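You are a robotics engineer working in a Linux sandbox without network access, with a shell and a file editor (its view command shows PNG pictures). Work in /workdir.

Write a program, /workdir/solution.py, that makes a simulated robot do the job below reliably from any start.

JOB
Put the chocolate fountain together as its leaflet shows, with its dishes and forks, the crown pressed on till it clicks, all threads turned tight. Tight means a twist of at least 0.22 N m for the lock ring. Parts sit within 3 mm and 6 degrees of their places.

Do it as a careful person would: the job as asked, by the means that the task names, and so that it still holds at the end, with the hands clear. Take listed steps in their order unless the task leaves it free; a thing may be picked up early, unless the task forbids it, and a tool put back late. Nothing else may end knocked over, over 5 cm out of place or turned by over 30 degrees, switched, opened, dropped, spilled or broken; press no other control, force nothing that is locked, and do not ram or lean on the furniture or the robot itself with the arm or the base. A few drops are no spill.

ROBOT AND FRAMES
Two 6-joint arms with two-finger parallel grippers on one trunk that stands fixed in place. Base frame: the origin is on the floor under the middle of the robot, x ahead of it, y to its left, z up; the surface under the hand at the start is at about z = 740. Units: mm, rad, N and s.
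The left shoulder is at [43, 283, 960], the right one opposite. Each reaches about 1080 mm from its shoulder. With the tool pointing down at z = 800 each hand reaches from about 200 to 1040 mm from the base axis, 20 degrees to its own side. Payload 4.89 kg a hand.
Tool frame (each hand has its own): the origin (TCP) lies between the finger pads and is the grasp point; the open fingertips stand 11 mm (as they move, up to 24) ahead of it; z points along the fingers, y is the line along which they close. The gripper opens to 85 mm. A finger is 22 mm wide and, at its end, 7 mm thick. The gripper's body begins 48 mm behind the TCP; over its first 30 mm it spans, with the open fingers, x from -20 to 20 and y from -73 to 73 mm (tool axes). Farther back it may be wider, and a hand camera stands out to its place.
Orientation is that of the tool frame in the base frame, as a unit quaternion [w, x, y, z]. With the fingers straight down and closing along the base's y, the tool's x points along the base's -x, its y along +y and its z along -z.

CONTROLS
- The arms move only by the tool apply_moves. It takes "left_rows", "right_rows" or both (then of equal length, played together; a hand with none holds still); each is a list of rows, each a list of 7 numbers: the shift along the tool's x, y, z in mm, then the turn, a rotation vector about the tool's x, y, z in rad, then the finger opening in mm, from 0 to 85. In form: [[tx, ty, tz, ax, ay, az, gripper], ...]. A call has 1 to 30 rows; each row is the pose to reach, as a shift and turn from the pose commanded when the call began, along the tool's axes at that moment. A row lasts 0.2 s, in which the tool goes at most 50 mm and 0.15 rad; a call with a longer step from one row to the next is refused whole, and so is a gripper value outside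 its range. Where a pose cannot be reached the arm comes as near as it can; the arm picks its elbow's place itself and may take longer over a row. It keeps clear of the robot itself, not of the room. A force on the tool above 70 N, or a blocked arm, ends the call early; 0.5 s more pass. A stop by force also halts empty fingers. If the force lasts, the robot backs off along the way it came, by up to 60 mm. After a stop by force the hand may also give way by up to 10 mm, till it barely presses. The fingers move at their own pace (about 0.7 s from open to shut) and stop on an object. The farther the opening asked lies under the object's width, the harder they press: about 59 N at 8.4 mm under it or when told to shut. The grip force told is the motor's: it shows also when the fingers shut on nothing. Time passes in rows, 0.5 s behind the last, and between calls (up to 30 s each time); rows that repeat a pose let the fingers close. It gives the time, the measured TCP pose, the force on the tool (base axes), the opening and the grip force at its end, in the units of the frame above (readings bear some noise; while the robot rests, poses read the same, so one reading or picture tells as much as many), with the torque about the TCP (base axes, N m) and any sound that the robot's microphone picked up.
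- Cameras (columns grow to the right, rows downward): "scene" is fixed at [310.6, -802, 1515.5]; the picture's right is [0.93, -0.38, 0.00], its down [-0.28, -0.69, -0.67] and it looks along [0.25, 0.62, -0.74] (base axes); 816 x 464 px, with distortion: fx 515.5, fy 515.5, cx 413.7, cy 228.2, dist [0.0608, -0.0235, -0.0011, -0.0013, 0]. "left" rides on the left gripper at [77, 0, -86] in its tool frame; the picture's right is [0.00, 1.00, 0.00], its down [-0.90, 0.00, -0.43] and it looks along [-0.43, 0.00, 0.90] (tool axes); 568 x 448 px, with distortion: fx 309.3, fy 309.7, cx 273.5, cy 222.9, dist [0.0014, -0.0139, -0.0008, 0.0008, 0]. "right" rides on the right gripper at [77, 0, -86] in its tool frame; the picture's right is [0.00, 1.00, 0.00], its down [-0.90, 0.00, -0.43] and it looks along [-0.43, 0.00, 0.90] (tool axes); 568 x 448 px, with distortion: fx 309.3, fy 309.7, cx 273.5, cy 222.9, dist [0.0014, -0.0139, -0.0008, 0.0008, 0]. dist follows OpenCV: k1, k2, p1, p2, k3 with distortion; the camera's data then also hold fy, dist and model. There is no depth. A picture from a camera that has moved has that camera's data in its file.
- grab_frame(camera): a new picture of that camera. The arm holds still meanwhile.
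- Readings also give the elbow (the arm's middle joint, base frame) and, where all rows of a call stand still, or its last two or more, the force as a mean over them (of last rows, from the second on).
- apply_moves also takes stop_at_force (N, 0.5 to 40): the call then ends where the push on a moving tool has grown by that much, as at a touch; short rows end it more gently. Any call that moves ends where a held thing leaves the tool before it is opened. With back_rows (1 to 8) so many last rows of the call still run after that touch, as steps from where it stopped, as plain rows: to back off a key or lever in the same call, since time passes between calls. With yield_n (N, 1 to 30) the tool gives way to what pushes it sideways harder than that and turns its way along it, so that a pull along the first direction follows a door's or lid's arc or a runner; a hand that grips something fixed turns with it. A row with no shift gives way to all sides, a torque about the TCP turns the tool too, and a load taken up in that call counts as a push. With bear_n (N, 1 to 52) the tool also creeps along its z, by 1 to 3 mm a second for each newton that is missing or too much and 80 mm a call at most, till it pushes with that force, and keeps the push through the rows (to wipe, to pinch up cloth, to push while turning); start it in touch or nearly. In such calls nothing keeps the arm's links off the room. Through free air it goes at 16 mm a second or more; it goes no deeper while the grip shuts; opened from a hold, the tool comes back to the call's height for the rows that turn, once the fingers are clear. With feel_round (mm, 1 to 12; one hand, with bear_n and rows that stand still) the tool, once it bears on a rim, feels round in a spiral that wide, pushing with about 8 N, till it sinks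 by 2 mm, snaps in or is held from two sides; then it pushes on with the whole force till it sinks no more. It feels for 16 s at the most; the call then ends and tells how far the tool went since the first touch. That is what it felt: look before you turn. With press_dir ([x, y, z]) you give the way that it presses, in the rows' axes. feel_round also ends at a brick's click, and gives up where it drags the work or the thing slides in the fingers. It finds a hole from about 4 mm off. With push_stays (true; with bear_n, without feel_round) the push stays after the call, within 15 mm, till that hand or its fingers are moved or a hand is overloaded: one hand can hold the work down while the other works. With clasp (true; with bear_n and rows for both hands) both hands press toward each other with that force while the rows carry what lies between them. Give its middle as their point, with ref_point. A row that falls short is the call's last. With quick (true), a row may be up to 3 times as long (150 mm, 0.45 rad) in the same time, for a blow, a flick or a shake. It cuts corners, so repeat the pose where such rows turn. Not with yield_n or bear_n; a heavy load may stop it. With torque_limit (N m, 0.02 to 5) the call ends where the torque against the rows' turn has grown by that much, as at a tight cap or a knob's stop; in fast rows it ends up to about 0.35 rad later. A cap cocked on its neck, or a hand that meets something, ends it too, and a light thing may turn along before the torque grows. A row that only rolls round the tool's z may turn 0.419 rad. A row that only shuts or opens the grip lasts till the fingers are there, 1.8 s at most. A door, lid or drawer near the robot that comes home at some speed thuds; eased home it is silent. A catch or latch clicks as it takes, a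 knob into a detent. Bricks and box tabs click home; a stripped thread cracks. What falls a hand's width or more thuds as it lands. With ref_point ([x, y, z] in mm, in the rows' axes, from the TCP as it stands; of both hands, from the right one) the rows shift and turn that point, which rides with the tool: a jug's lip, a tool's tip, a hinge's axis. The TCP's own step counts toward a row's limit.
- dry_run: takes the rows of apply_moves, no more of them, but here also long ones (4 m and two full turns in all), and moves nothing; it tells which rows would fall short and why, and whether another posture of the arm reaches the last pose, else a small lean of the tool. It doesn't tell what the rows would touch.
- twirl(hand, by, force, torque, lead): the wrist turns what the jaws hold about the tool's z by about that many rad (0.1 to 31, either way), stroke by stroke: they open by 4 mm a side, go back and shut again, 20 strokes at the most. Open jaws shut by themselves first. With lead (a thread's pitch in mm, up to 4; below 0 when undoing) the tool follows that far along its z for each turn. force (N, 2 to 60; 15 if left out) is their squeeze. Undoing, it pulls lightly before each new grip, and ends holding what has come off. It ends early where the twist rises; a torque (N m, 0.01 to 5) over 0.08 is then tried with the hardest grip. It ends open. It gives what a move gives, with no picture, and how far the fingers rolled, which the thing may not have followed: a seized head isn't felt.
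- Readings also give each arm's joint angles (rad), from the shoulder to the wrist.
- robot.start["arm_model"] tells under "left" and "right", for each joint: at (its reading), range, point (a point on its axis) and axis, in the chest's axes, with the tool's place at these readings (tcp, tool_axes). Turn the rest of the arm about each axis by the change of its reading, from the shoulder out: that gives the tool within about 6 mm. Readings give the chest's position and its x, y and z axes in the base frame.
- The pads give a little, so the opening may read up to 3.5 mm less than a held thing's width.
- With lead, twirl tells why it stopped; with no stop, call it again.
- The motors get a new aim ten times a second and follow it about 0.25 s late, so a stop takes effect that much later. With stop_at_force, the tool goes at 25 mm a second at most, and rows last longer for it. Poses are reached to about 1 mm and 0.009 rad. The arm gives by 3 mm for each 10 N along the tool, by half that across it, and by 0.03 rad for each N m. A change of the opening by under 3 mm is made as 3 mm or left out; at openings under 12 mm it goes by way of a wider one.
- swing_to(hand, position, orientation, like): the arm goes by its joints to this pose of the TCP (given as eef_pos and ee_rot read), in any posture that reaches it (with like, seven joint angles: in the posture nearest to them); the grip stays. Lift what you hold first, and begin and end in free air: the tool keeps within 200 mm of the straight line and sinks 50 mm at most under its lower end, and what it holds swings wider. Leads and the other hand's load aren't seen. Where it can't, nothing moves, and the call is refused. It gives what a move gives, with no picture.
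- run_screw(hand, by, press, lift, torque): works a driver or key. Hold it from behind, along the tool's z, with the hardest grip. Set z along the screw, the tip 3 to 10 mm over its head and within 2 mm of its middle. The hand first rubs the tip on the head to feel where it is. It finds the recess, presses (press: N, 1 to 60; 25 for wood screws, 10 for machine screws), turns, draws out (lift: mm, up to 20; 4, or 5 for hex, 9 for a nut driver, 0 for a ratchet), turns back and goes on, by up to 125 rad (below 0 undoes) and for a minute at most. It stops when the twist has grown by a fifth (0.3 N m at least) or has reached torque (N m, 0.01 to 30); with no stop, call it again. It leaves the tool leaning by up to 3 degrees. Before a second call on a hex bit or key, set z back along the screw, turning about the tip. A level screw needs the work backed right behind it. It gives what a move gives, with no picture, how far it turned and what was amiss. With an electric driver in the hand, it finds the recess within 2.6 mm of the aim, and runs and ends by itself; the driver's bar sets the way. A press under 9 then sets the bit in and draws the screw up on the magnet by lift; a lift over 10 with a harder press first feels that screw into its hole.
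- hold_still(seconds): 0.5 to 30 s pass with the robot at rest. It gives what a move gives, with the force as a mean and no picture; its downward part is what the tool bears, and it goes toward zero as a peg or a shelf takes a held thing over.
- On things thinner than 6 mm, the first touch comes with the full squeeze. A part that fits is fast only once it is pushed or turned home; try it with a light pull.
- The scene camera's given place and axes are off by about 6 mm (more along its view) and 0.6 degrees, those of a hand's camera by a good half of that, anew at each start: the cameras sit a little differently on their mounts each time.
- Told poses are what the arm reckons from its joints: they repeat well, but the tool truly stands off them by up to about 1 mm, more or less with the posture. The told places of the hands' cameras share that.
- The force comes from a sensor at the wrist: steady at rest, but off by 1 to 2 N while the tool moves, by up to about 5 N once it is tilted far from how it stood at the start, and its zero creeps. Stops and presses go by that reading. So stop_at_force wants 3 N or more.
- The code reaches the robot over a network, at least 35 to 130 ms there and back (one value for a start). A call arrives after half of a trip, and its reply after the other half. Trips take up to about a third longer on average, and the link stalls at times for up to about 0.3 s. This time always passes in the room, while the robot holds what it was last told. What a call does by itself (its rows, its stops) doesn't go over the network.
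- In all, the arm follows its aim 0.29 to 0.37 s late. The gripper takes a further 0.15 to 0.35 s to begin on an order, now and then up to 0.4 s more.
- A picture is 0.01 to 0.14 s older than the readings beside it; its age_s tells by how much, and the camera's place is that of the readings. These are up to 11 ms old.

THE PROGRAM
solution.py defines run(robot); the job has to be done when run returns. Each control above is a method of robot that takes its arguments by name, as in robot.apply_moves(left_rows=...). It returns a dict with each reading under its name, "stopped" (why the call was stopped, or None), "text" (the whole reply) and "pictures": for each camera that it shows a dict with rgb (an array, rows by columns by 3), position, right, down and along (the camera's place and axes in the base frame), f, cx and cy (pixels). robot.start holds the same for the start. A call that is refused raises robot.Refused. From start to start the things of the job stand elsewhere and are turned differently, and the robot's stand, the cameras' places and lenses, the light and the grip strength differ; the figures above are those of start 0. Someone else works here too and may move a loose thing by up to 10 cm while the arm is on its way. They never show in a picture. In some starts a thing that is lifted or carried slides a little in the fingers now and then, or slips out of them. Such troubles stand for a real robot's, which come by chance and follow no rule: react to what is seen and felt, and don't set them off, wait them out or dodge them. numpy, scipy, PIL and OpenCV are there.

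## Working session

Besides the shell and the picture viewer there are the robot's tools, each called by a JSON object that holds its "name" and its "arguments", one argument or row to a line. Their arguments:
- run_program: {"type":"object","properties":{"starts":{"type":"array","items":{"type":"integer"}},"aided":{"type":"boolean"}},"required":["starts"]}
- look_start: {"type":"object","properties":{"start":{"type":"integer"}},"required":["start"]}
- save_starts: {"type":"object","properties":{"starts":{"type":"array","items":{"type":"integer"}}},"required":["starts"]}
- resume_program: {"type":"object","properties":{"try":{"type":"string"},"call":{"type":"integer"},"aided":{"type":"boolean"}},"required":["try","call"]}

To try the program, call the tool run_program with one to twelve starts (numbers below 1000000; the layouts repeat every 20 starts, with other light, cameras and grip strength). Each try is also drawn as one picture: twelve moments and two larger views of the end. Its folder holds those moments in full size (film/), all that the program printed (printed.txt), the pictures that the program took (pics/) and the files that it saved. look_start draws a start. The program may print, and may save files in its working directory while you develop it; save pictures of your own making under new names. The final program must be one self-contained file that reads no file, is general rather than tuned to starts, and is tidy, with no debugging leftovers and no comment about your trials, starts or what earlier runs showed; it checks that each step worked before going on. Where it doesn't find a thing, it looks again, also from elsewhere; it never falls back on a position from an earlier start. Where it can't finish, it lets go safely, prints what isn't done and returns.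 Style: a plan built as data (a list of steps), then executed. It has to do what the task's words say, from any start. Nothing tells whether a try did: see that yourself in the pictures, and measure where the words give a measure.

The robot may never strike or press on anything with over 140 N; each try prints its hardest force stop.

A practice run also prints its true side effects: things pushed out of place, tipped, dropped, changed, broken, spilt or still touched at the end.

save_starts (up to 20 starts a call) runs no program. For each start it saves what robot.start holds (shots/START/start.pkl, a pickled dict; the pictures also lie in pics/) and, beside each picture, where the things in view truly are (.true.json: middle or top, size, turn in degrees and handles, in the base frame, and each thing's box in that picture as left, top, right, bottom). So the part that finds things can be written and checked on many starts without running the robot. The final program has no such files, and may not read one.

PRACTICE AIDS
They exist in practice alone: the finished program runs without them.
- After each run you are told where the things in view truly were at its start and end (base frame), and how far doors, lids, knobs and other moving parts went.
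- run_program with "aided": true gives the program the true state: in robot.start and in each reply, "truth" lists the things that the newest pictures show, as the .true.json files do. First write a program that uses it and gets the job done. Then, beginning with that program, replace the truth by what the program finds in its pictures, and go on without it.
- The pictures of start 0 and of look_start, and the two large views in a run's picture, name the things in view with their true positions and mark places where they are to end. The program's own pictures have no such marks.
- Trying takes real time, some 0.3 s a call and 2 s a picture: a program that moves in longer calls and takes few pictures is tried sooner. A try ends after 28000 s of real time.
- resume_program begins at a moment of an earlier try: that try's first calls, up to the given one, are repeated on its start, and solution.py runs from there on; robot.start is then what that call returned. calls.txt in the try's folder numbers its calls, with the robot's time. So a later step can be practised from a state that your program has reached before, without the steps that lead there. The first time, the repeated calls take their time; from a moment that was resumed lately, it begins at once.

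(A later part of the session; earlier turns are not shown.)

```bash
cd /workdir && cat src/e_job.py
```

```text
# ---------------------------------------------------------------- the job

SEEN = 0.2  # the merit from which a thing counts as seen
SURE = 0.28  # the same for a thing that may have fallen, and lie in any way
HARD = 7  # the cost from which a pose is not used
FLAT = [8, 8, 0, 0, 0, 0.06]  # how a thing that stands on the table may be off


@dataclass(frozen=True)
class Seat:
    """Where a part belongs."""
    part: Part
    foot: tuple  # in the frame of the fountain's base
    entry: float  # from how far above that it has to come straight down
    proud: float = 0.0  # how much higher it may stay till it is turned or pressed home


class Job:
    """The robot, what it knows of the table, and what it can do there."""

    def __init__(self, robot):
        self.robot = robot
        self.arms = [Arm(robot, 'left'), Arm(robot, 'right')]
        self.base, self.leaflets, self.clutter = None, [], Cloud(np.zeros((0, 3)), 0)
        self.loose, self.fitted, self.begun = [], {}, []
        self.corners = np.array([[250.0, -700], [1200, 600]])  # of the part of the table that is searched
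        self.surveyed = False

    # ------------------------------------------------------------ getting about

    @property
    def floor(self):
        """The hands stay high till it is known what stands on the table."""
        return Plane(UP, TABLE if self.surveyed else TABLE + 170)

    @property
    def fountain(self):
        return [self.base, *self.fitted.values()] if self.base else []

    @property
    def things(self):
        return self.fountain + self.leaflets + self.loose

    @property
    def clicked(self):
        return any(arm.clicked for arm in self.arms)

    def obstacles(self, arm):
        other = self.arms[arm is self.arms[0]]
        parked = Cloud(other.balls([other.home], 85)[0][0], 50)
        return [self.floor, Plane([-1, 0, 0], -self.corners[1, 0]), self.clutter, parked, *self.things]

    def place_of(self, seat):
        return self.base.pose.outer(seat.foot)

    def travel(self, arm, goal):
        for other in self.arms:
            if other is not arm:
                self.park(other, other.home)
        for _ in range(3):
            arm.play(find_way(arm, goal, self.obstacles(arm)))
            if length(arm.tool.p - goal.p) < 3:
                return
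        raise Setback('the arm fell short of its goal')

    def park(self, arm, goal):
        if length(arm.aim.p - goal.p) > 10:
            arm.opening = 85.0
            arm.play(find_way(arm, goal, [self.floor, self.clutter, *self.things]))

    def look_at(self, point, distance, earlier=()):
        """A picture of a point from a free side, well apart from the earlier views."""
        choices = []
        for arm in self.arms:
            tools, costs = [], []
            for yaw, pitch in itertools.product(circle(12), (-0.2, 0.1, 0.4)):
                sight = attitude(yaw, pitch) @ [-0.43, 0, 0.9]
                eye = point - sight * distance
                hidden = not unhidden(point[None] - sight * 30, eye, lambda p: distance_to(self.things, p))[0]
                tools.append(Pose(eye - attitude(yaw, pitch) @ [77, 0, -86], attitude(yaw, pitch)))
                costs.append(length(tools[-1].p - arm.aim.p) / 600 + 5 * hidden
                             + sum(4 * np.exp(-length(eye - view.camera.p) / 120) for view in earlier))
            costs = costs + strain(arm, tools, 0, 85, [Plane(UP, TABLE + 150), *self.obstacles(arm)])
            choices.append((costs.min(), arm, tools[costs.argmin()]))
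        cost, arm, tool = min(choices, key=lambda choice: choice[0])
        if not np.isfinite(cost):
            raise Setback('there is no free place to look from')
        arm.opening = 85.0
        self.travel(arm, tool)
        return arm.look()

    def look_round(self, point, distance, earlier=(), count=2):
        views = []
        for _ in range(count):
            views.append(self.look_at(point, distance, [*earlier, *views]))
        return views

    # ------------------------------------------------------------ finding things

    def sweep(self, arm, again=0):
        """Pictures of the arm's half of the table from high above; from other places each time again."""
        outer, inner = (290, 20) if arm.side == 'left' else (-430, -130)
        views = []
        for x, y, pitch in ((450, outer, 0), (700, outer, 0.15), (700, inner, 0.15), (450, inner, 0)):
            yaw = (0, -0.6, 0.6)[again % 3]
            arm.opening = 85.0
            self.travel(arm, Pose([x - 30 * again, y + 130 * yaw, 1080], attitude(yaw, pitch + 0.05 * again)))
            views.append(arm.look())
        return views

    def find_base(self, views):
        rests = [Pose(R=turn(UP * yaw)) for yaw in circle(90)]
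        found = search(BASE, rests, views, (330, -420), (980, 420), step=6, count=4)
        note('base', [round(f[0], 2) for f in found])  #dev
        return found[0][1] if found and found[0][0] > SEEN else None

    def find_leaflets(self, views):
        rests = [Pose(R=turn(UP * yaw)) for yaw in np.arange(-0.35, 0.36, 0.035)]
        self.leaflets = []
        for score, thing in search(LEAFLET, rests, views, (600, -600), (1200, 1000), step=8):
            if score > SEEN and all(length(thing.pose.p - other.pose.p) > 380 for other in self.leaflets):
                self.leaflets.append(thing)
            note('leaflet', round(score, 2), thing.pose.p, thing in self.leaflets)  #dev

    def missing(self, part):
        return part.count - sum(thing.shape is part for thing in self.things)

    @property
    def lacking(self):
        return [part for part in PARTS if self.missing(part)]

    def find_parts(self, parts, views, corners, enough, any_way=True, perched=False):
        """Adds the missing parts that the pictures show with enough merit to the map; gives doubtful ones."""
        found, added, corners = [], [], np.clip(corners, *self.corners)
        for part in filter(self.missing, parts):
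            rests = part.rests(part.tilts if any_way else part.tilts[:1])
            flat = search(part, rests, views, *corners, self.things, count=4 + 3 * self.missing(part))
            found += flat
            if perched and sum(score > SURE for score, _ in flat) < self.missing(part):
                found += search_perched(part, views, *corners, self.things)
        found.sort(key=lambda entry: -entry[0])

        def wanted(thing):
            return self.missing(thing.shape) and not any(overlap(thing, other) for other in added)

        for score, thing in found:
            if score > enough and wanted(thing):
                added.append(thing)
                self.loose.append(thing)
                note('found', thing.shape.name, round(score, 2), thing.middle, round(thing.pose.lean, 2), check=thing)  #dev
        return [thing for score, thing in found if score > SEEN / 3 and wanted(thing)]

    def inspect(self, doubtful):
        """Looks closely at things that may be missing parts."""
        for thing in doubtful[:4]:
            if self.missing(thing.shape):
                note('inspect', thing.shape.name, thing.middle, round(thing.pose.lean, 2))  #dev
                views = self.look_round(thing.middle, 260, count=3 if self.surveyed else 2)
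                mark = thing.pose.outer(thing.shape.mark[1])
                self.find_parts([thing.shape], views, mark[:2] + [[-60], [60]], SEEN, perched=self.surveyed)

    def calibrate(self, arm, views):
        """Fits the arm's camera mount, and the base with it, to pictures of the base from all round."""
        for back, yaw, pitch in ((150, 0, 0.5), (0, 0, 0), (0, 1.9, 0), (0, -1.9, 0)):
            self.travel(arm, Pose(self.base.pose.p + [-back, 0, 210], attitude(yaw, pitch)))
            views.append(arm.look())
        fit([self.base], views, FLAT, reaches=(10, 8, 6, 4, 3, 2, 1.5, 1.5), calibrate=True)
        note('calibrated', match(self.base, views), self.base.pose.p, arm.mount.pose.p)  #dev
        if match(self.base, views[-4:])[0] < 0.4:
            self.base, arm.mount.pose = None, Pose()
            raise Setback('the base is not where it was seen')

    def survey(self, attempt):
        """Finds the base, calibrates both cameras on it, and finds everything else."""
        views = []
        for arm in self.arms:
            own = self.sweep(arm, attempt)
            self.base = self.base or self.find_base(own)
            if not self.base:
                raise Setback('the base is not in sight')
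            self.find_leaflets(views + own)
            self.calibrate(arm, own)
            views += own
        self.find_leaflets(views)
        self.corners[:, 0] = find_front(views), min((t.pose.p[0] for t in self.leaflets), default=970) + 195
        doubtful = self.find_parts(PARTS, views, self.corners, SEEN, any_way=False)
        self.clutter = find_clutter(views, self.things, *self.corners)
        self.inspect(doubtful)
        self.comb(PARTS)
        self.surveyed = True

    def review(self, views, place, reach):
        """Strikes from the map the loose things round a place that the pictures show to be gone; gives them."""
        gone = []
        for thing in [thing for thing in self.loose if length((thing.middle - place)[:2]) < reach]:
            covers, probe = [other for other in self.things if other is not thing], Thing(thing.shape, thing.pose)
            fit([probe], views, [2, 2, 0, 0, 0, 0.03], covers=covers)
            quality, coverage = match(probe, views, covers)
            note('review', thing.shape.name, round(quality, 2), round(coverage, 2), probe.middle - thing.middle) if quality < 0.3 and coverage > 0.5 else None  #dev
            if coverage > 0.5 and quality < SEEN:
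                self.loose.remove(thing)
                gone.append(thing)
        return gone

    def hunt(self, place):
        """Brings the map up to date round a place, and seeks the missing parts there."""
        views = []
        for again in (False, True):
            if not again or self.lacking:
                views += self.look_round(np.r_[place[:2], TABLE + 20], 380, views)
                self.review(views, place, 220)
                doubtful = self.find_parts(PARTS, views, place[:2] + [[-220], [220]], SURE, perched=again)
                self.inspect(doubtful if again else [])

    def comb(self, parts):
        """Seeks these parts all over the table, if they are missing."""
        views = []
        for again in (1, 2, 3):
            if any(map(self.missing, parts)):
                views = views[-8:] + [view for arm in self.arms for view in self.sweep(arm, again)]
                self.inspect(self.find_parts(parts, views, self.corners, SURE, perched=again == 2))
        for part in filter(self.missing, parts):
            raise Impasse(f'the {part.name} is nowhere to be seen')

    def sight(self, thing, view):
        """Fits a loose thing to a close picture, and makes sure that it is still where it was."""
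        self.loose.remove(thing)
        part, mark = thing.shape, thing.pose.outer(thing.shape.mark[1])
        guesses = [Thing(part, thing.pose @ Pose(R=turn(UP * spin))) for spin in circle(1 if part.round else 8)]
        for guess in guesses:
            settle(guess, [view], self.things, (5, 4, 3, 2, 1.5, 1.5))
        score, best = max(((merit(guess, [view], self.things), guess) for guess in guesses), key=lambda e: e[0])
        rests = part.rests([min(part.tilts, key=lambda tilt: abs(tilt - thing.pose.lean))])
        rivals = search(part, list(rests), [view], mark[:2] - 30, mark[:2] + 30.1, self.things, step=2, count=3)
        note('sight', part.name, round(score, 2), best.middle - thing.middle, [(round(s, 2), t.middle - thing.middle) for s, t in rivals[:1]], show=(view, [best]), check=best)  #dev
        if rivals and rivals[0][0] > score + 0.04:
            score, best = rivals[0]
        ends = np.outer([0, part.height], UP)
        if score < 0.6 * SEEN or length(best.pose.outer(ends) - thing.pose.outer(ends)).max() > 7:
            raise Setback(f'the {part.name} is not where it was', mark)
        thing.pose = best.pose
        self.loose.append(thing)

    def shift_fountain(self, motion):
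        for thing in self.fountain:
            thing.pose = motion @ thing.pose

    def sight_fountain(self, view, covers=(), swivel=0.0):
        """Fits the fountain, which may have turned by swivel, to a picture. If it is gone, it is sought."""
        before, covers = self.base.pose, [*covers, *self.fountain]
        turns = [before @ Pose(R=turn(UP * yaw)) @ before.inverse() for yaw in np.arange(-swivel, swivel + 0.001, 0.015)]
        self.shift_fountain(likeliest(turns, self.base, view, covers)[0])
        fit(self.fountain, [view], [2, 2, 0, 0, 0, 0.015], covers=covers)
        quality, coverage = match(self.base, [view], covers)
        note('fountain', round(quality, 2), round(coverage, 2), self.base.pose.p - before.p, round(np.degrees(turn_vector(self.base.pose.R @ before.R.T)[2]), 1))  #dev
        if quality < 0.25 and coverage > 0.1:
            base = self.find_base(self.look_round(before.outer(UP * 230), 260, count=3))
            if not base:
                raise Setback('the base is not in sight')
            self.shift_fountain(base.pose @ self.base.pose.inverse())
            raise Setback('the fountain is not where it was')

    def sight_load(self, arm, view):
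        """Fits the held part to a picture, as it may have slid or swung in the fingers.

        A fork is seen edge on, so that its swing doesn't show; one that has moved far is taken anew.
        """
        part, start = arm.held.shape, view.tool @ arm.held.pose
        pads, doubt = view.tool @ Pose([0, 0, 12]), 0.003
        swings = [0] if part is FORK else np.arange(-0.36, 0.37, 0.03)
        slides = [pads @ Pose([x, 0, z], turn([0, swing, 0])) @ pads.inverse()
                  for x, z, swing in itertools.product(range(-12, 13, 2), range(-8, 17, 2), swings)]
        sway = (0.04, 0.03, 0.04) if part is BASIN else (0.012, 0 if part is FORK else 0.015, 0.012)
        found = []
        for slide in [Pose()] + likeliest(slides, Thing(part, start), view, doubt=doubt)[:4]:
            thing = Thing(part, slide @ start)
            fit([thing], [view], [1.5, 1, 1, *sway], view.tool.R)
            shift = length(thing.pose.outer(part.hull) - start.outer(part.hull)).max()
            found.append((match(thing, [view])[0] - doubt * shift + 0.02 * (not found), shift, thing))
        quality, shift, thing = max(found, key=lambda entry: entry[0])
        note('load', [round(f[0], 2) for f in found], 'moved', (thing.pose.p - start.p) @ view.tool.R, np.degrees(turn_vector(thing.pose.R @ start.R.T) @ view.tool.R), show=(view, [thing, *self.fountain]), check=thing)  #dev
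        if quality < SEEN or part is FORK and shift > 7:
            raise Setback(f'the {part.name} has shifted in the fingers')
        arm.held.pose = view.tool.inverse() @ thing.pose
        return thing
< truncated lines 286-339 >
...              best = min(best, (cost, (arm, thing, way, costs.argmin())), key=lambda entry: entry[0])
        note('choice', round(best[0], 2), *(best[1] and (best[1][0].side, best[1][1].middle, attitude_angles(list(grips(best[1][1]))[best[1][2]][1][best[1][3]].R)) or ()))  #dev
        return best[1]

    def shove(self, things):
        """Pushes one of these parts, which the fingers can't get round, toward the open; gives its new place."""
        best = (HARD, None)
        for thing, angle, aside in itertools.product(things, circle(12), (0, -4, 4)):
            line = Pose(thing.pose.outer(thing.shape.mark[1]) * [1, 1, 0], turn(UP * (thing.pose.heading + angle)))
            hull = thing.pose.outer(thing.shape.hull)
            ahead, across, _ = line.inner(hull).T
            first = ahead[np.abs(across - aside) < 12].min(initial=0) - 22
            for arm, yaw in itertools.product(self.arms, (0, np.pi)):
                others = [obstacle for obstacle in self.obstacles(arm) if obstacle is not thing]
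                tools = [line @ Pose([first + step, aside, TABLE + 3 + fingertip(0)], attitude(yaw))
                         for step in range(0, 81, 20)]
                room = [distance_to(others[1:], hull[::5] + line.R[:, 0] * step).min() for step in (20, 45, 70)]
                cost = crowding(min(room) + 3, 1.5) + 2 * crowding(room[-1], 15) - first / 100
                if cost < best[0] and tools[-1].p[0] > self.corners[0, 0] + 100:
                    cost += strain(arm, tools, 0, 0, others).max() + strain(arm, tools[:1], 90, 0, [*others, thing])[0]
                    best = min(best, (cost, arm, tools[0], tools[-1]), key=lambda entry: entry[0])
        if not best[1]:
            raise Impasse(f'there is no way to take the {things[0].shape.name}')
        _, arm, start, end = best
        note('shove', round(best[0], 2), arm.side, start.p, end.p)  #dev
        arm.opening = 0.0
        self.travel(arm, start + UP * 90)
        arm.retreat = start + UP * 90
        if not arm.creep(start, 6):
            arm.retreat = None
            arm.creep(end, 8)
        arm.back_out(arm.aim + UP * 90)
        return end.p

    def take(self, seat):
        """Picks up a part for the seat, or at least so that it can be set down better; gives the arm."""
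        part = seat.part
        if not any(thing.shape is part for thing in self.loose):
            self.comb([part])
        things = [thing for thing in self.loose if thing.shape is part]
        choice = self.choose(things, lambda *hold: self.onto_seat(*hold, seat)) or self.choose(things, self.onto_table)
        if not choice:
            raise Setback(f'the {part.name} had to be pushed into the open', self.shove(things))
        arm, thing, way, index = choice

        def grasp():
            return list(grips(thing))[way][1][index]

        rise = UP * self.headroom(thing, grasp())
        arm.opening = self.gape(part)
        self.travel(arm, grasp() + rise)
        view = arm.look()
        self.sight(thing, view)
        for other in self.review([view], thing.middle, 160):
            raise Setback(f'the {other.shape.name} is not where it was', thing.middle)
        arm.glide(grasp() + rise - UP * 12)
        arm.retreat = grasp() + rise
        if arm.creep(grasp(), 6) and arm.tool.p[2] - grasp().p[2] > 3:
            raise Setback(f'the hand met something on its way down to the {part.name}', thing.middle)
        self.sight(thing, arm.look())
        arm.set_fingers(part.width - 9)
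        note('grip', arm.width, arm.tool.p - grasp().p)  #dev
        for each in self.arms:
            each.clicked = False
        if not -min(3.5, part.width / 2) < arm.width - part.width < 4:
            raise Setback(f'the fingers did not get hold of the {part.name}', thing.middle)
        self.loose.remove(thing)
        arm.held = Thing(part, clamped(part, arm.tool.inverse() @ thing.pose), thing)
        arm.back_out(arm.aim + rise)
        return arm

    def lower(self, arm, seat):
        """Aims the held part at its seat and lets it down; tells whether it got there."""
        def tool(height):
            return carrying(arm.aim, arm.held, self.place_of(seat) + UP * height)

        def seated():
            off = (arm.tool @ arm.held.pose).p - self.place_of(seat)
            note('down', off)  #dev
            return length(off[:2]) < 5 and -3.5 < off[2] < seat.proud + 3

        for _ in range(3):
            view = arm.look()
            self.sight_fountain(view, [self.sight_load(arm, view)])
            goal = tool(seat.entry + 10)
            off = length((goal.p - arm.aim.p)[:2]) + 60 * length(turn_vector(goal.R @ arm.aim.R.T))
            arm.glide(goal if off < 3 else tool(seat.entry + 20), step=10)
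            if off < 3:
                break
        arm.retreat = tool(seat.entry + 25)
        if arm.creep(tool(-6)) and not seated() and seat.part is not FORK:
            arm.bear_down(10, feel_round=4)
            arm.creep(arm.aim + UP * (tool(-6).p[2] - arm.aim.p[2]))
        for angle in circle(4):
            if seat.part is FORK and not seated() and arm.tool.p[2] < tool(20).p[2]:
                aside = turn(UP * angle) @ [1.5, 0, 0]
                arm.glide(tool(arm.tool.p[2] - tool(0).p[2] + 4) + aside)
                arm.creep(tool(-6) + aside, 6)
        return seated()

    def let_go(self, arm):
        """Opens the fingers and gives the thing that they held, where it is now."""
        thing, arm.held = Thing(arm.held.shape, arm.tool @ arm.held.pose), None
        arm.set_fingers(self.gape(thing.shape))
        return thing

    def check(self, seat, views, proud=0.0):
        """Whether the pictures show the part on its seat, or no more than proud above it."""
        thing = Thing(seat.part, self.fitted[seat].pose)
        covers = [other for other in self.fountain if other is not self.fitted[seat]]
        fit([thing], views, [1.5, 1.5, 1.5, 0.015, 0.015, 0 if seat.part.round else 0.3], covers=covers)
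        quality, coverage = match(thing, views, covers)
        off = thing.pose.p - self.place_of(seat)
        note('check', seat.part.name, round(quality, 2), round(coverage, 2), off, round(np.degrees(thing.pose.lean), 1), show=(views[-1], [thing, *self.fountain]), check=thing)  #dev
        if quality > SEEN:
            self.fitted[seat].pose = thing.pose
        return quality > SEEN and length(off[:2]) < 4 and -4 < off[2] < proud + 3.5 and thing.pose.lean < 0.1

    def confirm(self, seat, views, proud=0.0):
        """Makes sure that a part is on its seat, with further pictures if these leave a doubt."""
        if not (self.check(seat, views, proud)
                or self.check(seat, self.look_round(self.fitted[seat].middle, 260), proud)):
            del self.fitted[seat]
            raise Setback(f'the {seat.part.name} is not on its seat', self.place_of(seat))

    def assemble(self, attempt, seat):
        """Sets a part on its seat, and before it any that has been knocked off its own."""
        if seat not in self.begun:
            self.begun.append(seat)
        for due in self.begun:
            if due not in self.fitted:
                self.fetch(due)

    def fetch(self, seat):
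        """Takes a part from the table and sets it on its seat."""
        arm = self.take(seat)
        cost, tool = self.onto_seat(arm, arm.aim, arm.held, seat)
        if cost > HARD:
            raise Setback(f'the {seat.part.name} has to be set down and taken anew')
        self.travel(arm, tool + UP * (seat.entry + 25))
        for _ in range(2):
            if self.lower(arm, seat):
                break
            arm.glide(arm.retreat, step=8)
        else:
            raise Setback(f'the {seat.part.name} does not go onto its seat')
        thing = self.fitted[seat] = self.let_go(arm)
        arm.back_out(arm.aim + UP * max(seat.entry + 25, self.headroom(thing, arm.aim)))
        self.confirm(seat, [arm.look()], seat.proud)

    def over(self, point, opening, rise):
        """Brings an arm, fingers down, to rise over the pose that has its fingertips at the point."""
        tools = [Pose(point + UP * fingertip(opening), attitude(yaw)) for yaw in (-0.6, 0, 0.6)]
        costs = [strain(arm, [tool + UP * 20 for tool in tools], rise, opening, self.obstacles(arm))
                 + length(arm.aim.p - point) / 500 for arm in self.arms]
        which, index = np.unravel_index(np.argmin(costs), np.shape(costs))
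        arm = self.arms[which]
        arm.opening = opening
        self.travel(arm, tools[index] + UP * rise)
        self.sight_fountain(arm.look())
        return arm

    def tighten(self, attempt, seat, torque):
        """Turns the lock ring down its thread till the twist reaches torque."""
        ring = self.fitted[seat]
        height = UP * (ring.pose.p[2] - self.place_of(seat)[2])
        arm = self.over(self.place_of(seat) + height + UP * 5, 66.0, 60)
        goal = Pose(self.place_of(seat) + height + UP * (4 + fingertip(RING.width)), arm.aim.R)
        arm.retreat = goal + UP * 60
        arm.glide(goal + UP * 30)
        arm.creep(goal)
        for _ in range(5):
            reply = self.robot.twirl(hand=arm.side, by=25, force=15, torque=torque, lead=2)
            arm.follow(reply, None)
            said(arm, reply, {'twirl': 1})  #dev
            if 'rose to the torque' in reply['text']:
                break
        tight = 'rose to the torque' in reply['text']
        ring.pose = Pose(self.place_of(seat))
        arm.back_out(arm.aim + UP * 60)
        view = arm.look()
        self.sight_fountain(view, swivel=0.75)
        if not (tight and self.check(seat, [view])):
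            raise Setback('the lock ring is not tight')

    def press(self, attempt, seat):
        """Presses the crown down by its rim till it clicks."""
        arm = self.over(self.place_of(seat) + UP * CROWN.height, 34.0, 40)
        goal = Pose(self.place_of(seat) + UP * (CROWN.height + fingertip(34)), arm.aim.R)
        arm.retreat = goal + UP * 40
        arm.glide(goal + UP * 15)
        arm.creep(goal - UP * 3, 5)
        for force in (25, 40, 52):
            if not self.clicked:
                arm.bear_down(force)
        arm.back_out(arm.retreat)
        if not self.clicked:
            raise Setback('the crown has not clicked')

    def look_over(self, attempt):
        """Looks at the fountain from both sides, and sets right what has left its seat."""
        self.assemble(attempt, self.begun[-1])
        views = []
        for side in (-1, 1):
            views.append(self.look_at(self.base.pose.outer([110 * side, 0, 100]), 300, views))
        for seat in self.begun:
            if match(self.fitted[seat], views, self.fountain)[1] > 0.4:
                self.confirm(seat, views)

    def put_down(self, arm):
        """Sets the held part down on the table, and gives the place."""
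        cost, goal = self.onto_table(arm, arm.aim, arm.held)
        if not np.isfinite(cost):
            goal = arm.held.source.pose @ arm.held.pose.inverse()
        above = goal + UP * (self.headroom(Thing(arm.held.shape, goal @ arm.held.pose), goal) + 15)
        note('put down', round(cost, 2), goal.p, attitude_angles(goal.R), round((goal @ arm.held.pose).lean, 2))  #dev
        self.travel(arm, above)
        arm.retreat = above
        arm.creep(goal - UP * 8, 5)
        thing = self.let_go(arm)
        arm.back_out(above)
        return thing.middle

    def free_hands(self):
        """Gets the hands empty and out into the open; gives the place where a part was set down."""
        place = None
        for arm in self.arms:
            if arm.lost_load():
                arm.held = None
            if arm.retreat:
                if not arm.held:
                    arm.set_fingers(max(arm.opening, arm.width + 12))
                arm.back_out(arm.retreat)
            if arm.held:
                place = self.put_down(arm)
        return place

    def recover(self, setback):
        """Frees the hands, and finds out how things stand now."""
        place = self.free_hands()
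        place = setback.place if place is None else place
        if self.surveyed and place is not None:
            for seat, thing in list(self.fitted.items())[-1:]:
                if length((place - thing.middle)[:2]) < 150 and seat.part in (AUGER, TOWER):
                    self.confirm(seat, [self.look_at(thing.middle, 260)])
            self.hunt(place)

    def withdraw(self, attempt):
        """Draws both hands back, to where they overlook the table."""
        self.free_hands()
        for arm in self.arms:
            self.park(arm, Pose([340, 330 * arm.sign, 1180], attitude(-0.7 * arm.sign, 0.25)))


# ---------------------------------------------------------------- the plan

RING_SEAT = Seat(RING, (0, 0, 65), entry=43, proud=9)
CROWN_SEAT = Seat(CROWN, (0, 0, 200.5), entry=12, proud=2.5)

PLAN = [
    ('find the base and the parts', Job.survey),
    *((f'dish {n} into its well', Job.assemble, Seat(DISH, (*well, 16), entry=12)) for n, well in enumerate(WELLS, 1)),
    ('basin over the boss', Job.assemble, Seat(BASIN, (0, 0, 62), entry=46)),
    ('lock ring onto the boss', Job.assemble, RING_SEAT),
    ('lock ring turned tight', Job.tighten, RING_SEAT, 0.32),
    ('auger onto the drive pin', Job.assemble, Seat(AUGER, (0, 0, 94), entry=14)),
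    ('tower over the auger', Job.assemble, Seat(TOWER, (0, 0, 79), entry=129)),
    ('large tier onto the tower', Job.assemble, Seat(LARGE_TIER, (0, 0, 101), entry=110)),
    ('medium tier onto the tower', Job.assemble, Seat(MEDIUM_TIER, (0, 0, 133), entry=78)),
    ('small tier onto the tower', Job.assemble, Seat(SMALL_TIER, (0, 0, 163), entry=48)),
    ('crown onto the tower', Job.assemble, CROWN_SEAT),
    ('crown pressed till it clicks', Job.press, CROWN_SEAT),
    *((f'fork {n} into its holder', Job.assemble, Seat(FORK, (*hole, 28), entry=56)) for n, hole in enumerate(HOLES, 1)),
    ('all looked over', Job.look_over),
    ('hands clear', Job.withdraw),
]


def carry_out(job, action, arguments=(), attempts=10):
    """Does one step, trying again after setbacks; gives the reason if it can't be done."""
    trouble = None
    for attempt in range(attempts):
        try:
            if trouble and action is not Job.withdraw:
                job.recover(trouble)
            action(job, attempt, *arguments)
            return None
        except Setback as setback:
            print(f'  {setback}')
            trouble = setback
        except (Impasse, job.robot.Refused) as reason:
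            return reason
    return trouble


def run(robot):
    job = Job(robot)
    watch(job)  #dev
    for index, (name, action, *arguments) in enumerate(PLAN):
        reason = carry_out(job, action, arguments)
        if reason:
            carry_out(job, Job.withdraw)
            print(f'Stopped: {reason}. Not done: ' + '; '.join(step[0] for step in PLAN[index:-1]))
            return
        print(f'done: {name}')
```

```bash
cd /workdir && sed -n 284,342p src/e_job.py
```

```text
        arm.held.pose = view.tool.inverse() @ thing.pose
        return thing

    # ------------------------------------------------------------ handling parts

    @staticmethod
    def gape(part):
        """The opening with which the fingers pass a part."""
        return part.width + (30 if part is BASIN else 14 if part is FORK else 22)

    @staticmethod
    def headroom(thing, tool):
        """How far over a grasp the fingertips are well clear of the thing."""
        top = thing.pose.outer(thing.shape.hull)[:, 2].max()
        return top + 30 - tool.outer([(x, y, 24) for x in (-11, 11) for y in (-20, 20)])[:, 2].min()

    def easiest(self, arm, load, tools, rise, costs):
        """Of some tool poses for setting down a load, the cost and the pose of the best."""
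        obstacles = [obstacle for obstacle in self.obstacles(arm) if obstacle is not load.source]
        costs = costs + strain(arm, tools, rise, self.gape(load.shape), obstacles)
        return costs.min(), tools[costs.argmin()]

    def onto_seat(self, arm, tool, load, seat):
        """The best way to set a load on its seat."""
        tools = [carrying(tool, load, self.place_of(seat), spin) for spin in circle(24)]
        return self.easiest(arm, load, tools, seat.entry + 25, 0.05 * np.abs(wrap(circle(24))))

    def onto_table(self, arm, tool, load):
        """The best way to set a load on a free spot of the table, in its usual rest or the next to it."""
        spots = lattice(np.arange(self.corners[0, 0] + 100, 800, 25), range(-500, 400, 25), [TABLE]).reshape(-1, 3)
        others = [self.clutter.tree.data, *(t.pose.outer(t.shape.hull) for t in self.things if t is not load.source)]
        room = cKDTree(np.vstack(others) * [1, 1, 0] + UP * TABLE).query(spots)[0]
        spot = spots[np.argmax(np.minimum(room, 140) - 0.1 * length(spots - [600, 250 * arm.sign, TABLE]))]
        tools, costs = [], []
        for (rank, tilt), spin in itertools.product(enumerate(load.shape.tilts[:2]), circle(12)):
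            trial = carrying(tool, load, spot, spin, tilt)
            pose = trial @ load.pose
            foot = np.r_[pose.outer(load.shape.middle)[:2], pose.outer(load.shape.hull)[:, 2].min()]
            tools.append(trial + (spot - foot))
            costs.append(2 * rank + 0.5 * (1 - arm.sign * pose.axis[1]))
        return self.easiest(arm, load, tools, 60, costs)

    def choose(self, things, setting):
        """The best of these things to take and set down so, as (arm, thing, index of the way, of the pose)."""
        best = (HARD, None)
        for arm, thing in itertools.product(self.arms, things):
            extra = 0.4 * (length(arm.aim.p - arm.home.p) < 10) + max(0, -arm.sign * thing.middle[1]) / 300
            for way, (cost, tools) in enumerate(grips(thing)):
                if cost + extra >= best[0]:
                    continue
                costs = strain(arm, tools, self.headroom(thing, tools[0]), self.gape(thing.shape),
                               self.obstacles(arm), target=thing)
                tool, cost = tools[costs.argmin()], cost + extra + costs.min()
                if cost < best[0]:
                    cost += setting(arm, tool, Thing(thing.shape, tool.inverse() @ thing.pose, thing))[0]
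                    best = min(best, (cost, (arm, thing, way, costs.argmin())), key=lambda entry: entry[0])
        note('choice', round(best[0], 2), *(best[1] and (best[1][0].side, best[1][1].middle, attitude_angles(list(grips(best[1][1]))[best[1][2]][1][best[1][3]].R)) or ()))  #dev
        return best[1]
```

```bash
cd /workdir && cat src/d_arm.py
```

```text
# ---------------------------------------------------------------- the arms

class Setback(Exception):
    """Something went otherwise than planned; the step has to look anew (round place) and try again."""

    def __init__(self, message, place=None):
        super().__init__(message)
        self.place = place


class Impasse(Exception):
    """The job can't go on."""


def gripper_balls(opening):
    """The hand as balls (x, y, z, radius) in the tool frame, and how many of them are the pads."""
    groups = []
    for box, half in gripper_boxes(opening):
        radius = half.min()
        grid = [np.linspace(radius - h, h - radius, int(np.ceil((h - radius) / radius - 0.2)) + 1) for h in half]
        centres = box.outer(list(itertools.product(*grid)))
        groups.append(np.c_[centres, np.full(len(centres), radius)])
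    housing = [(0, 0, z, 42) for z in range(-120, -300, -30)]
    camera = [(82, 0, -97, 26), (50, 0, -105, 22), (-42, 0, -100, 24)]
    return np.vstack(groups + [housing, camera]), sum(map(len, groups[:4]))


def attitude_angles(R):
    """Yaw, pitch and roll of tool axes; the inverse of attitude."""
    flipped = R @ attitude(0)
    yaw = np.arctan2(flipped[1, 0] - flipped[0, 1], flipped[0, 0] + flipped[1, 1])
    swing = turn_vector(turn(-UP * yaw) @ flipped)
    return np.array([yaw, -swing[1], swing[0]])


def between(start, goal, step, twist=0.14):
    """Poses on the straight way from start (left out) to goal."""
    shift, swing = goal.p - start.p, turn_vector(goal.R @ start.R.T)
    count = max(1, int(np.ceil(max(length(shift) / step, length(swing) / twist))))
    return [Pose(start.p + shift * k / count, turn(swing * k / count) @ start.R) for k in range(1, count + 1)]


class Arm:
    """One arm with its gripper and camera."""

    def __init__(self, robot, side):
        self.robot, self.side, self.sign = robot, side, 1 if side == 'left' else -1
        self.shoulder = np.array(robot.start['chest position']) + [60, 420 * self.sign, 0]
        self.home = Pose([420, 520 * self.sign, 1100], attitude(0))
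        self.opening = 85.0
        self.held = None  # the Thing in the fingers, its pose in the tool frame
        self.clicked = False  # whether a snap was heard since the last grasp
        self.retreat = None  # the pose to go back to while the hand is among things
        self.read(robot.start)
        self.aim, self.readings = self.tool, 3
        self.mount = Mount(self.tool.inverse() @ told_pose(robot.start['pictures'][side]))

    def read(self, reply):
        w, x, y, z = reply[self.side + '_ee_rot']
        self.tool = Pose(reply[self.side + '_eef_pos'], Rotation.from_quat([x, y, z, w]).as_matrix())
        self.width = reply[self.side + '_width']

    def follow(self, reply, aim):
        """Keeps track of the commanded pose, from which the rows count; aim is None if it is unknown."""
        self.read(reply)
        known = aim is not None and length(self.tool.p - aim.p) < 3
        aim = aim or self.aim
        self.readings = self.readings + 1 if known else 1
        swing = turn_vector(self.tool.R @ aim.R.T)
        share = 1 if length(swing) > 0.02 else min(1 / self.readings, 0.2)
        self.aim = Pose(aim.p + (self.tool.p - aim.p) / self.readings, turn(swing * share) @ aim.R)

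    def play(self, poses, **options):
        """Moves through the poses; tells whether the call was stopped by a touch or by a slide."""
        for first in range(0, len(poses), 30):
            batch = poses[first:first + 30]
            steps = [self.aim.inverse() @ pose for pose in batch]
            rows = np.array([[*step.p, *turn_vector(step.R), self.opening] for step in steps])
            reply = self.robot.apply_moves(**{self.side + '_rows': rows.tolist()}, **options)
            self.follow(reply, None if reply['stopped'] or 'bear_n' in options else batch[-1])
            self.clicked |= 'snap' in reply['text']
            said(self, reply, options)  #dev
            if self.lost_load():
                source = self.held.source.middle
                raise Setback(f'the {self.held.shape.name} slipped out of the fingers', (source + 2 * self.tool.p) / 3)
            if reply['stopped']:
                if not options and 'left the tool' not in reply['stopped']:
                    raise Setback(f'a move was stopped: {reply["stopped"]}', self.tool.p)
                return True
        return False

    def lost_load(self):
        return self.held and self.width < self.held.shape.width - min(4, self.held.shape.width / 2)

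    def glide(self, goal, step=20):
        if all(self.play(between(self.aim, goal, step)) for _ in range(4)):
            raise Setback('the arm keeps being stopped')

    def back_out(self, goal):
        """Leaves a narrow place for the open."""
        self.retreat = goal
        self.glide(goal, step=12)
        self.retreat = None

    def creep(self, goal, force=8):
        """Goes slowly toward goal, till it gets there or touches something."""
        return self.play(between(self.aim, goal, 4, 0.02), stop_at_force=force)

    def bear_down(self, force, **options):
        self.play([self.aim] * 3, bear_n=force, press_dir=(-UP @ self.aim.R).tolist(), **options)

    def set_fingers(self, opening):
        self.opening = float(np.clip(opening, 0, 85))
        self.play([self.aim] * 2)

    def look(self):
        reply = self.robot.grab_frame(camera=self.side)
        view = View(reply['pictures'][self.side], self.width, self.mount)
        note('TOOLDIFF', view.tool.p - self.tool.p) if length(view.tool.p - self.tool.p) > 1.2 else None  #dev
        self.tool = view.tool
        shot(self, view, reply)  #dev
        return view

    def posture(self, places, axes):
        """For tool poses: the arm's spare reach, its last joint's angle, and balls round its links."""
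        along = axes[:, :, 2]
        wrist = places - 242 * along
        out = wrist - self.shoulder
        heading = np.arctan2(out[:, 1], out[:, 0]) + self.sign * np.arcsin(134 / np.maximum(length(out[:, :2]), 135))
        side = np.c_[-np.sin(heading), np.cos(heading), 0 * heading]
        ahead = unit(np.cross(along, side))
        bend = wrist - 100 * ahead
        forearm_end = bend + 134 * self.sign * side
        span = forearm_end - self.shoulder
        stretch = np.clip(length(span), 100, 816)[:, None]
        part = (stretch ** 2 + 425 ** 2 - 392 ** 2) / (2 * stretch)
        elbow = self.shoulder + unit(span) * part + np.cross(unit(span), side) * np.sqrt(425 ** 2 - part ** 2)
        spare = np.min([812 - length(span), length(out[:, :2]) - 260, np.minimum(bend, wrist)[:, 0] - 90,
                        (0.92 - np.abs((along * side).sum(1))) * 400], 0)
        roll = np.arctan2((ahead * axes[:, :, 1]).sum(1), -(ahead * axes[:, :, 0]).sum(1))
        links = [(bend - 25 * ahead, wrist, 4), (forearm_end + 25 * self.sign * side, bend, 5), (elbow, forearm_end, 10)]
        return spare, roll, np.concatenate([np.linspace(a, b, n, axis=1) for a, b, n in links], 1)

    def balls(self, poses, opening, load=None):
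        """For tool poses: centres and radii of balls round hand, load and arm, pads first; and posture."""
        hand, pads = gripper_balls(opening)
        if load:
            hull = load.pose.outer(load.shape.hull[::max(1, len(load.shape.hull) // 150)])
            hand = np.vstack([hand, np.c_[hull, np.zeros(len(hull))]])
        places, axes = np.array([pose.p for pose in poses]), np.array([pose.R for pose in poses])
        spare, roll, links = self.posture(places, axes)
        centres = np.concatenate([places[:, None] + hand[:, :3] @ axes.transpose(0, 2, 1), links], 1)
        return centres, np.r_[hand[:, 3], np.full(links.shape[1], 47.0)], pads, spare, roll


# ---------------------------------------------------------------- choosing poses and ways

ROLL_LIMIT = 2.9
AMPLE = FAR - 12


class Plane:
    """Everything beyond a plane, as an obstacle: the table top or the wall."""

    def __init__(self, normal, offset):
        self.normal, self.offset = np.array(normal, float), offset

    def distance(self, points):
        return points @ self.normal - self.offset


def gaps(obstacle, centres, radii):
    """The free room between each ball and an obstacle, up to AMPLE. Large balls are probed near their skin."""
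    distance, large = obstacle.distance(centres), radii > 12
    probes = np.vstack([np.eye(3), -np.eye(3)]) * (radii[large] - 12)[:, None, None]
    room = np.where(distance < FAR - 1, distance - radii, AMPLE)
    skin = obstacle.distance(centres[..., large, None, :] + probes).min(-1) - 12
    room[..., large] = np.minimum(room[..., large], skin)
    return np.minimum(room, AMPLE)


def crowding(room, scale):
    """A cost that is 1 in touch and nil with ample room."""
    return np.exp(-room / scale) - np.exp(-AMPLE / scale)


def strain(arm, poses, rise, opening, obstacles, target=None, load=None):
    """How ill each pose, and the way straight down to it from rise above, suits the arm.

    Under 1 is easy; inf is out of reach or in collision. The pads may come close to the target.
    """
    cost = np.array([0.0 if pose.axis[2] < -0.38 else np.inf for pose in poses])
    for lift in sorted({rise, min(rise, 15), *np.arange(0, rise, 30)}, reverse=True):
        live = np.flatnonzero(np.isfinite(cost))
        if not len(live):
            break
        centres, radii, pads, spare, roll = arm.balls([poses[i] + UP * lift for i in live], opening, load)
        here = np.where((spare > 0) & (np.abs(roll) < ROLL_LIMIT), 2 * np.exp(-np.abs(spare) / 25)
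                        + np.exp((np.abs(roll) - ROLL_LIMIT) * 4) + 0.03 * np.abs(roll), np.inf)
        able = np.isfinite(here)
        for obstacle in obstacles:
            room = gaps(obstacle, centres[able], radii)
            tips, rest = room[:, :pads].min(1), room[:, pads:].min(1)
            if obstacle is target:
                here[able] += 10 * crowding(rest, 2.5) + 10 * crowding(tips, 1)
            elif isinstance(obstacle, Cloud):
                here[able] += 10 * crowding(np.minimum(tips, rest), 8)
            else:
                here[able] += np.where(rest > 1, 10 * crowding(rest, 7), np.inf)
                if not isinstance(obstacle, Plane):
                    here[able] += np.where(tips > 0, 5 * crowding(tips, 2.5), np.inf)
        cost[live] = np.maximum(cost[live], here)
    return cost


def route(start, goal, stops, swing):
    """Poses from start by way of the stops to goal; the tool turns between the first and last stop."""
    places = np.array([start.p, *stops, goal.p])
    legs = length(np.diff(places[1:-1], axis=0)) + 1
    shares = np.r_[0, 0, np.cumsum(legs) / legs.sum(), 1]
    angles, poses = attitude_angles(start.R), []
    for a, b, low, high in zip(places, places[1:], shares, shares[1:]):
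        count = int(np.ceil(max(length(b - a) / 35, np.abs(swing).sum() * (high - low) / 0.14)))
        poses += [Pose(a + (b - a) * k, attitude(*(angles + swing * (low + (high - low) * k))))
                  for k in np.arange(1, count + 1) / max(count, 1)]
    return poses or [goal]


def find_way(arm, goal, obstacles, margin=22):
    """The shortest of some simple ways to goal that keeps the margin, else the one with most room."""
    def room(poses):
        centres, radii, _, spare, roll = arm.balls(poses, arm.width, arm.held)
        if spare.min() < least_spare or np.abs(np.diff(roll)).max(initial=0) > 1:
            return np.full(len(obstacles), -np.inf)
        return np.array([gaps(obstacle, centres, radii).min() for obstacle in obstacles])

    start = arm.aim
    least_spare = min(0, arm.balls([start, goal], arm.width)[3].min() - 1)
    wanted = np.minimum(margin, np.minimum(room([start]), room([goal])) - 1.5)
    short = attitude_angles(goal.R) - attitude_angles(start.R)
    short[0] = wrap(short[0])
    swings = [short, short - [np.copysign(2 * np.pi, short[0]), 0, 0]]
    ways = []
    for top in max(start.p[2], goal.p[2]) + np.array([0, 40, 80, 130, 190, 260]):
        for z0, z1 in itertools.product({start.p[2], top}, {goal.p[2], top}):
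            first, last = np.r_[start.p[:2], z0], np.r_[goal.p[:2], z1]
            ways.append([first, last])
            ways += [[first, np.r_[(first + last)[:2] / 2 + 130 * np.array([np.cos(a), np.sin(a)]), top], last]
                     for a in circle(6)]
    ways.sort(key=lambda stops: length(np.diff([start.p, *stops, goal.p], axis=0)).sum() + 60 * len(stops))
    best = (-np.inf, None)
    for stops, swing in itertools.product(ways, swings):
        poses = route(start, goal, stops, swing)
        free = room([start] + poses)
        best = max(best, (free[free < wanted].min(initial=margin), poses), key=lambda entry: entry[0])
        if best[0] >= margin:
            break
    note('way', round(best[0], 1), len(best[1] or [])) if best[0] < 20 else None  #dev
    if best[0] < 4:
        raise Setback('there is no free way for the arm')
    return best[1]


def pinch(point, yaw, pitch, depth, width):
    """The tool pose whose pads, shut to width, lie round a point and reach depth below it."""
    slope, side = np.tan(abs(pitch)) + 1e-6, 1 if pitch >= 0 else -1
    behind = depth * slope
    ahead = min(depth / slope, 22 / np.cos(pitch) - behind)
    corner = point - UP * depth - side * (ahead - behind) / 2 * np.array([np.cos(yaw), np.sin(yaw), 0])
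    R = attitude(yaw, pitch)
    return Pose(corner - R @ [11 * side, 0, fingertip(width)], R)


def grips(thing):
    """Ways to take a part, as (cost, tool poses); the poses of a way differ by a turn about its axis.

    A part that lies is best taken with the hand leant halfway toward its top, the camera uppermost.
    """
    part, pose = thing.shape, thing.pose
    low, high = part.band
    if pose.lean > 0.6 and part is not BASIN:
        point, yaws = pose.outer(UP * (low + high) / 2), pose.heading + circle(24 if pose.lean > 2.7 else 1)
        depth = min(point[2] - TABLE - 1.2, 9)
        for flip, back in itertools.product((0, 1), (0.785, 0.6, 0.95, 0.3, 1.15, 0, -0.4)):
            yield 2 * abs(back - 0.785) + 2 * flip, [
                pinch(point, yaw + flip * np.pi, back if flip else -back, depth, part.width) for yaw in yaws]
        return
    if part is BASIN:
        tools = []
        for side in (-1, 1):
            R = attitude(0, 0, -0.4 * side)
            tools.append((0, Pose(np.array([0, 66 * side, low]) - R[:, 2] * fingertip(part.width), R)))
    else:
        tools = [(1.5 * abs(pitch) + 0.3 * (pitch < 0), pinch(UP * (low + high) / 2, 0, pitch, (high - low) / 2, part.width))
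                 for pitch in (0, 0.25, 0.45, 0.6, 0.75, 0.9, 1.05, -0.3, -0.55, -0.75, -0.95)]
    upright = Pose(pose.p, righting(pose.axis).T)
    for cost, tool in tools:
        yield cost, [upright @ Pose(R=turn(UP * yaw)) @ tool for yaw in circle(24)]


def righting(axis):
    """The least turn that sets an axis upright."""
    return turn(unit(np.cross(axis + [1e-6, 0, 0], UP)) * np.arccos(np.clip(axis[2], -1, 1)))


def clamped(part, pose):
    """The pose in the tool frame into which the pads push a part as they shut on it."""
    if part is BASIN:
        return pose
    spot = UP * np.mean(part.band)
    R = turn(np.cross(pose.axis, unit(pose.axis * [1, 0, 1]))) @ pose.R
    return Pose(pose.outer(spot) * [1, 0, 1] - R @ spot, R)


def carrying(tool, load, place, spin=0.0, tilt=0.0):
    """The pose, turned by spin from the nearest to tool, that holds the load upright with its foot at place.

    With tilt, the load leans by that much, to the side that brings the fingers down.
    """
    R = turn(UP * spin) @ righting(tool.R @ load.pose.axis) @ tool.R
    R = turn(unit(np.cross(UP, R[:, 2])) * tilt) @ R
    return Pose(place - R @ load.pose.p, R)
```

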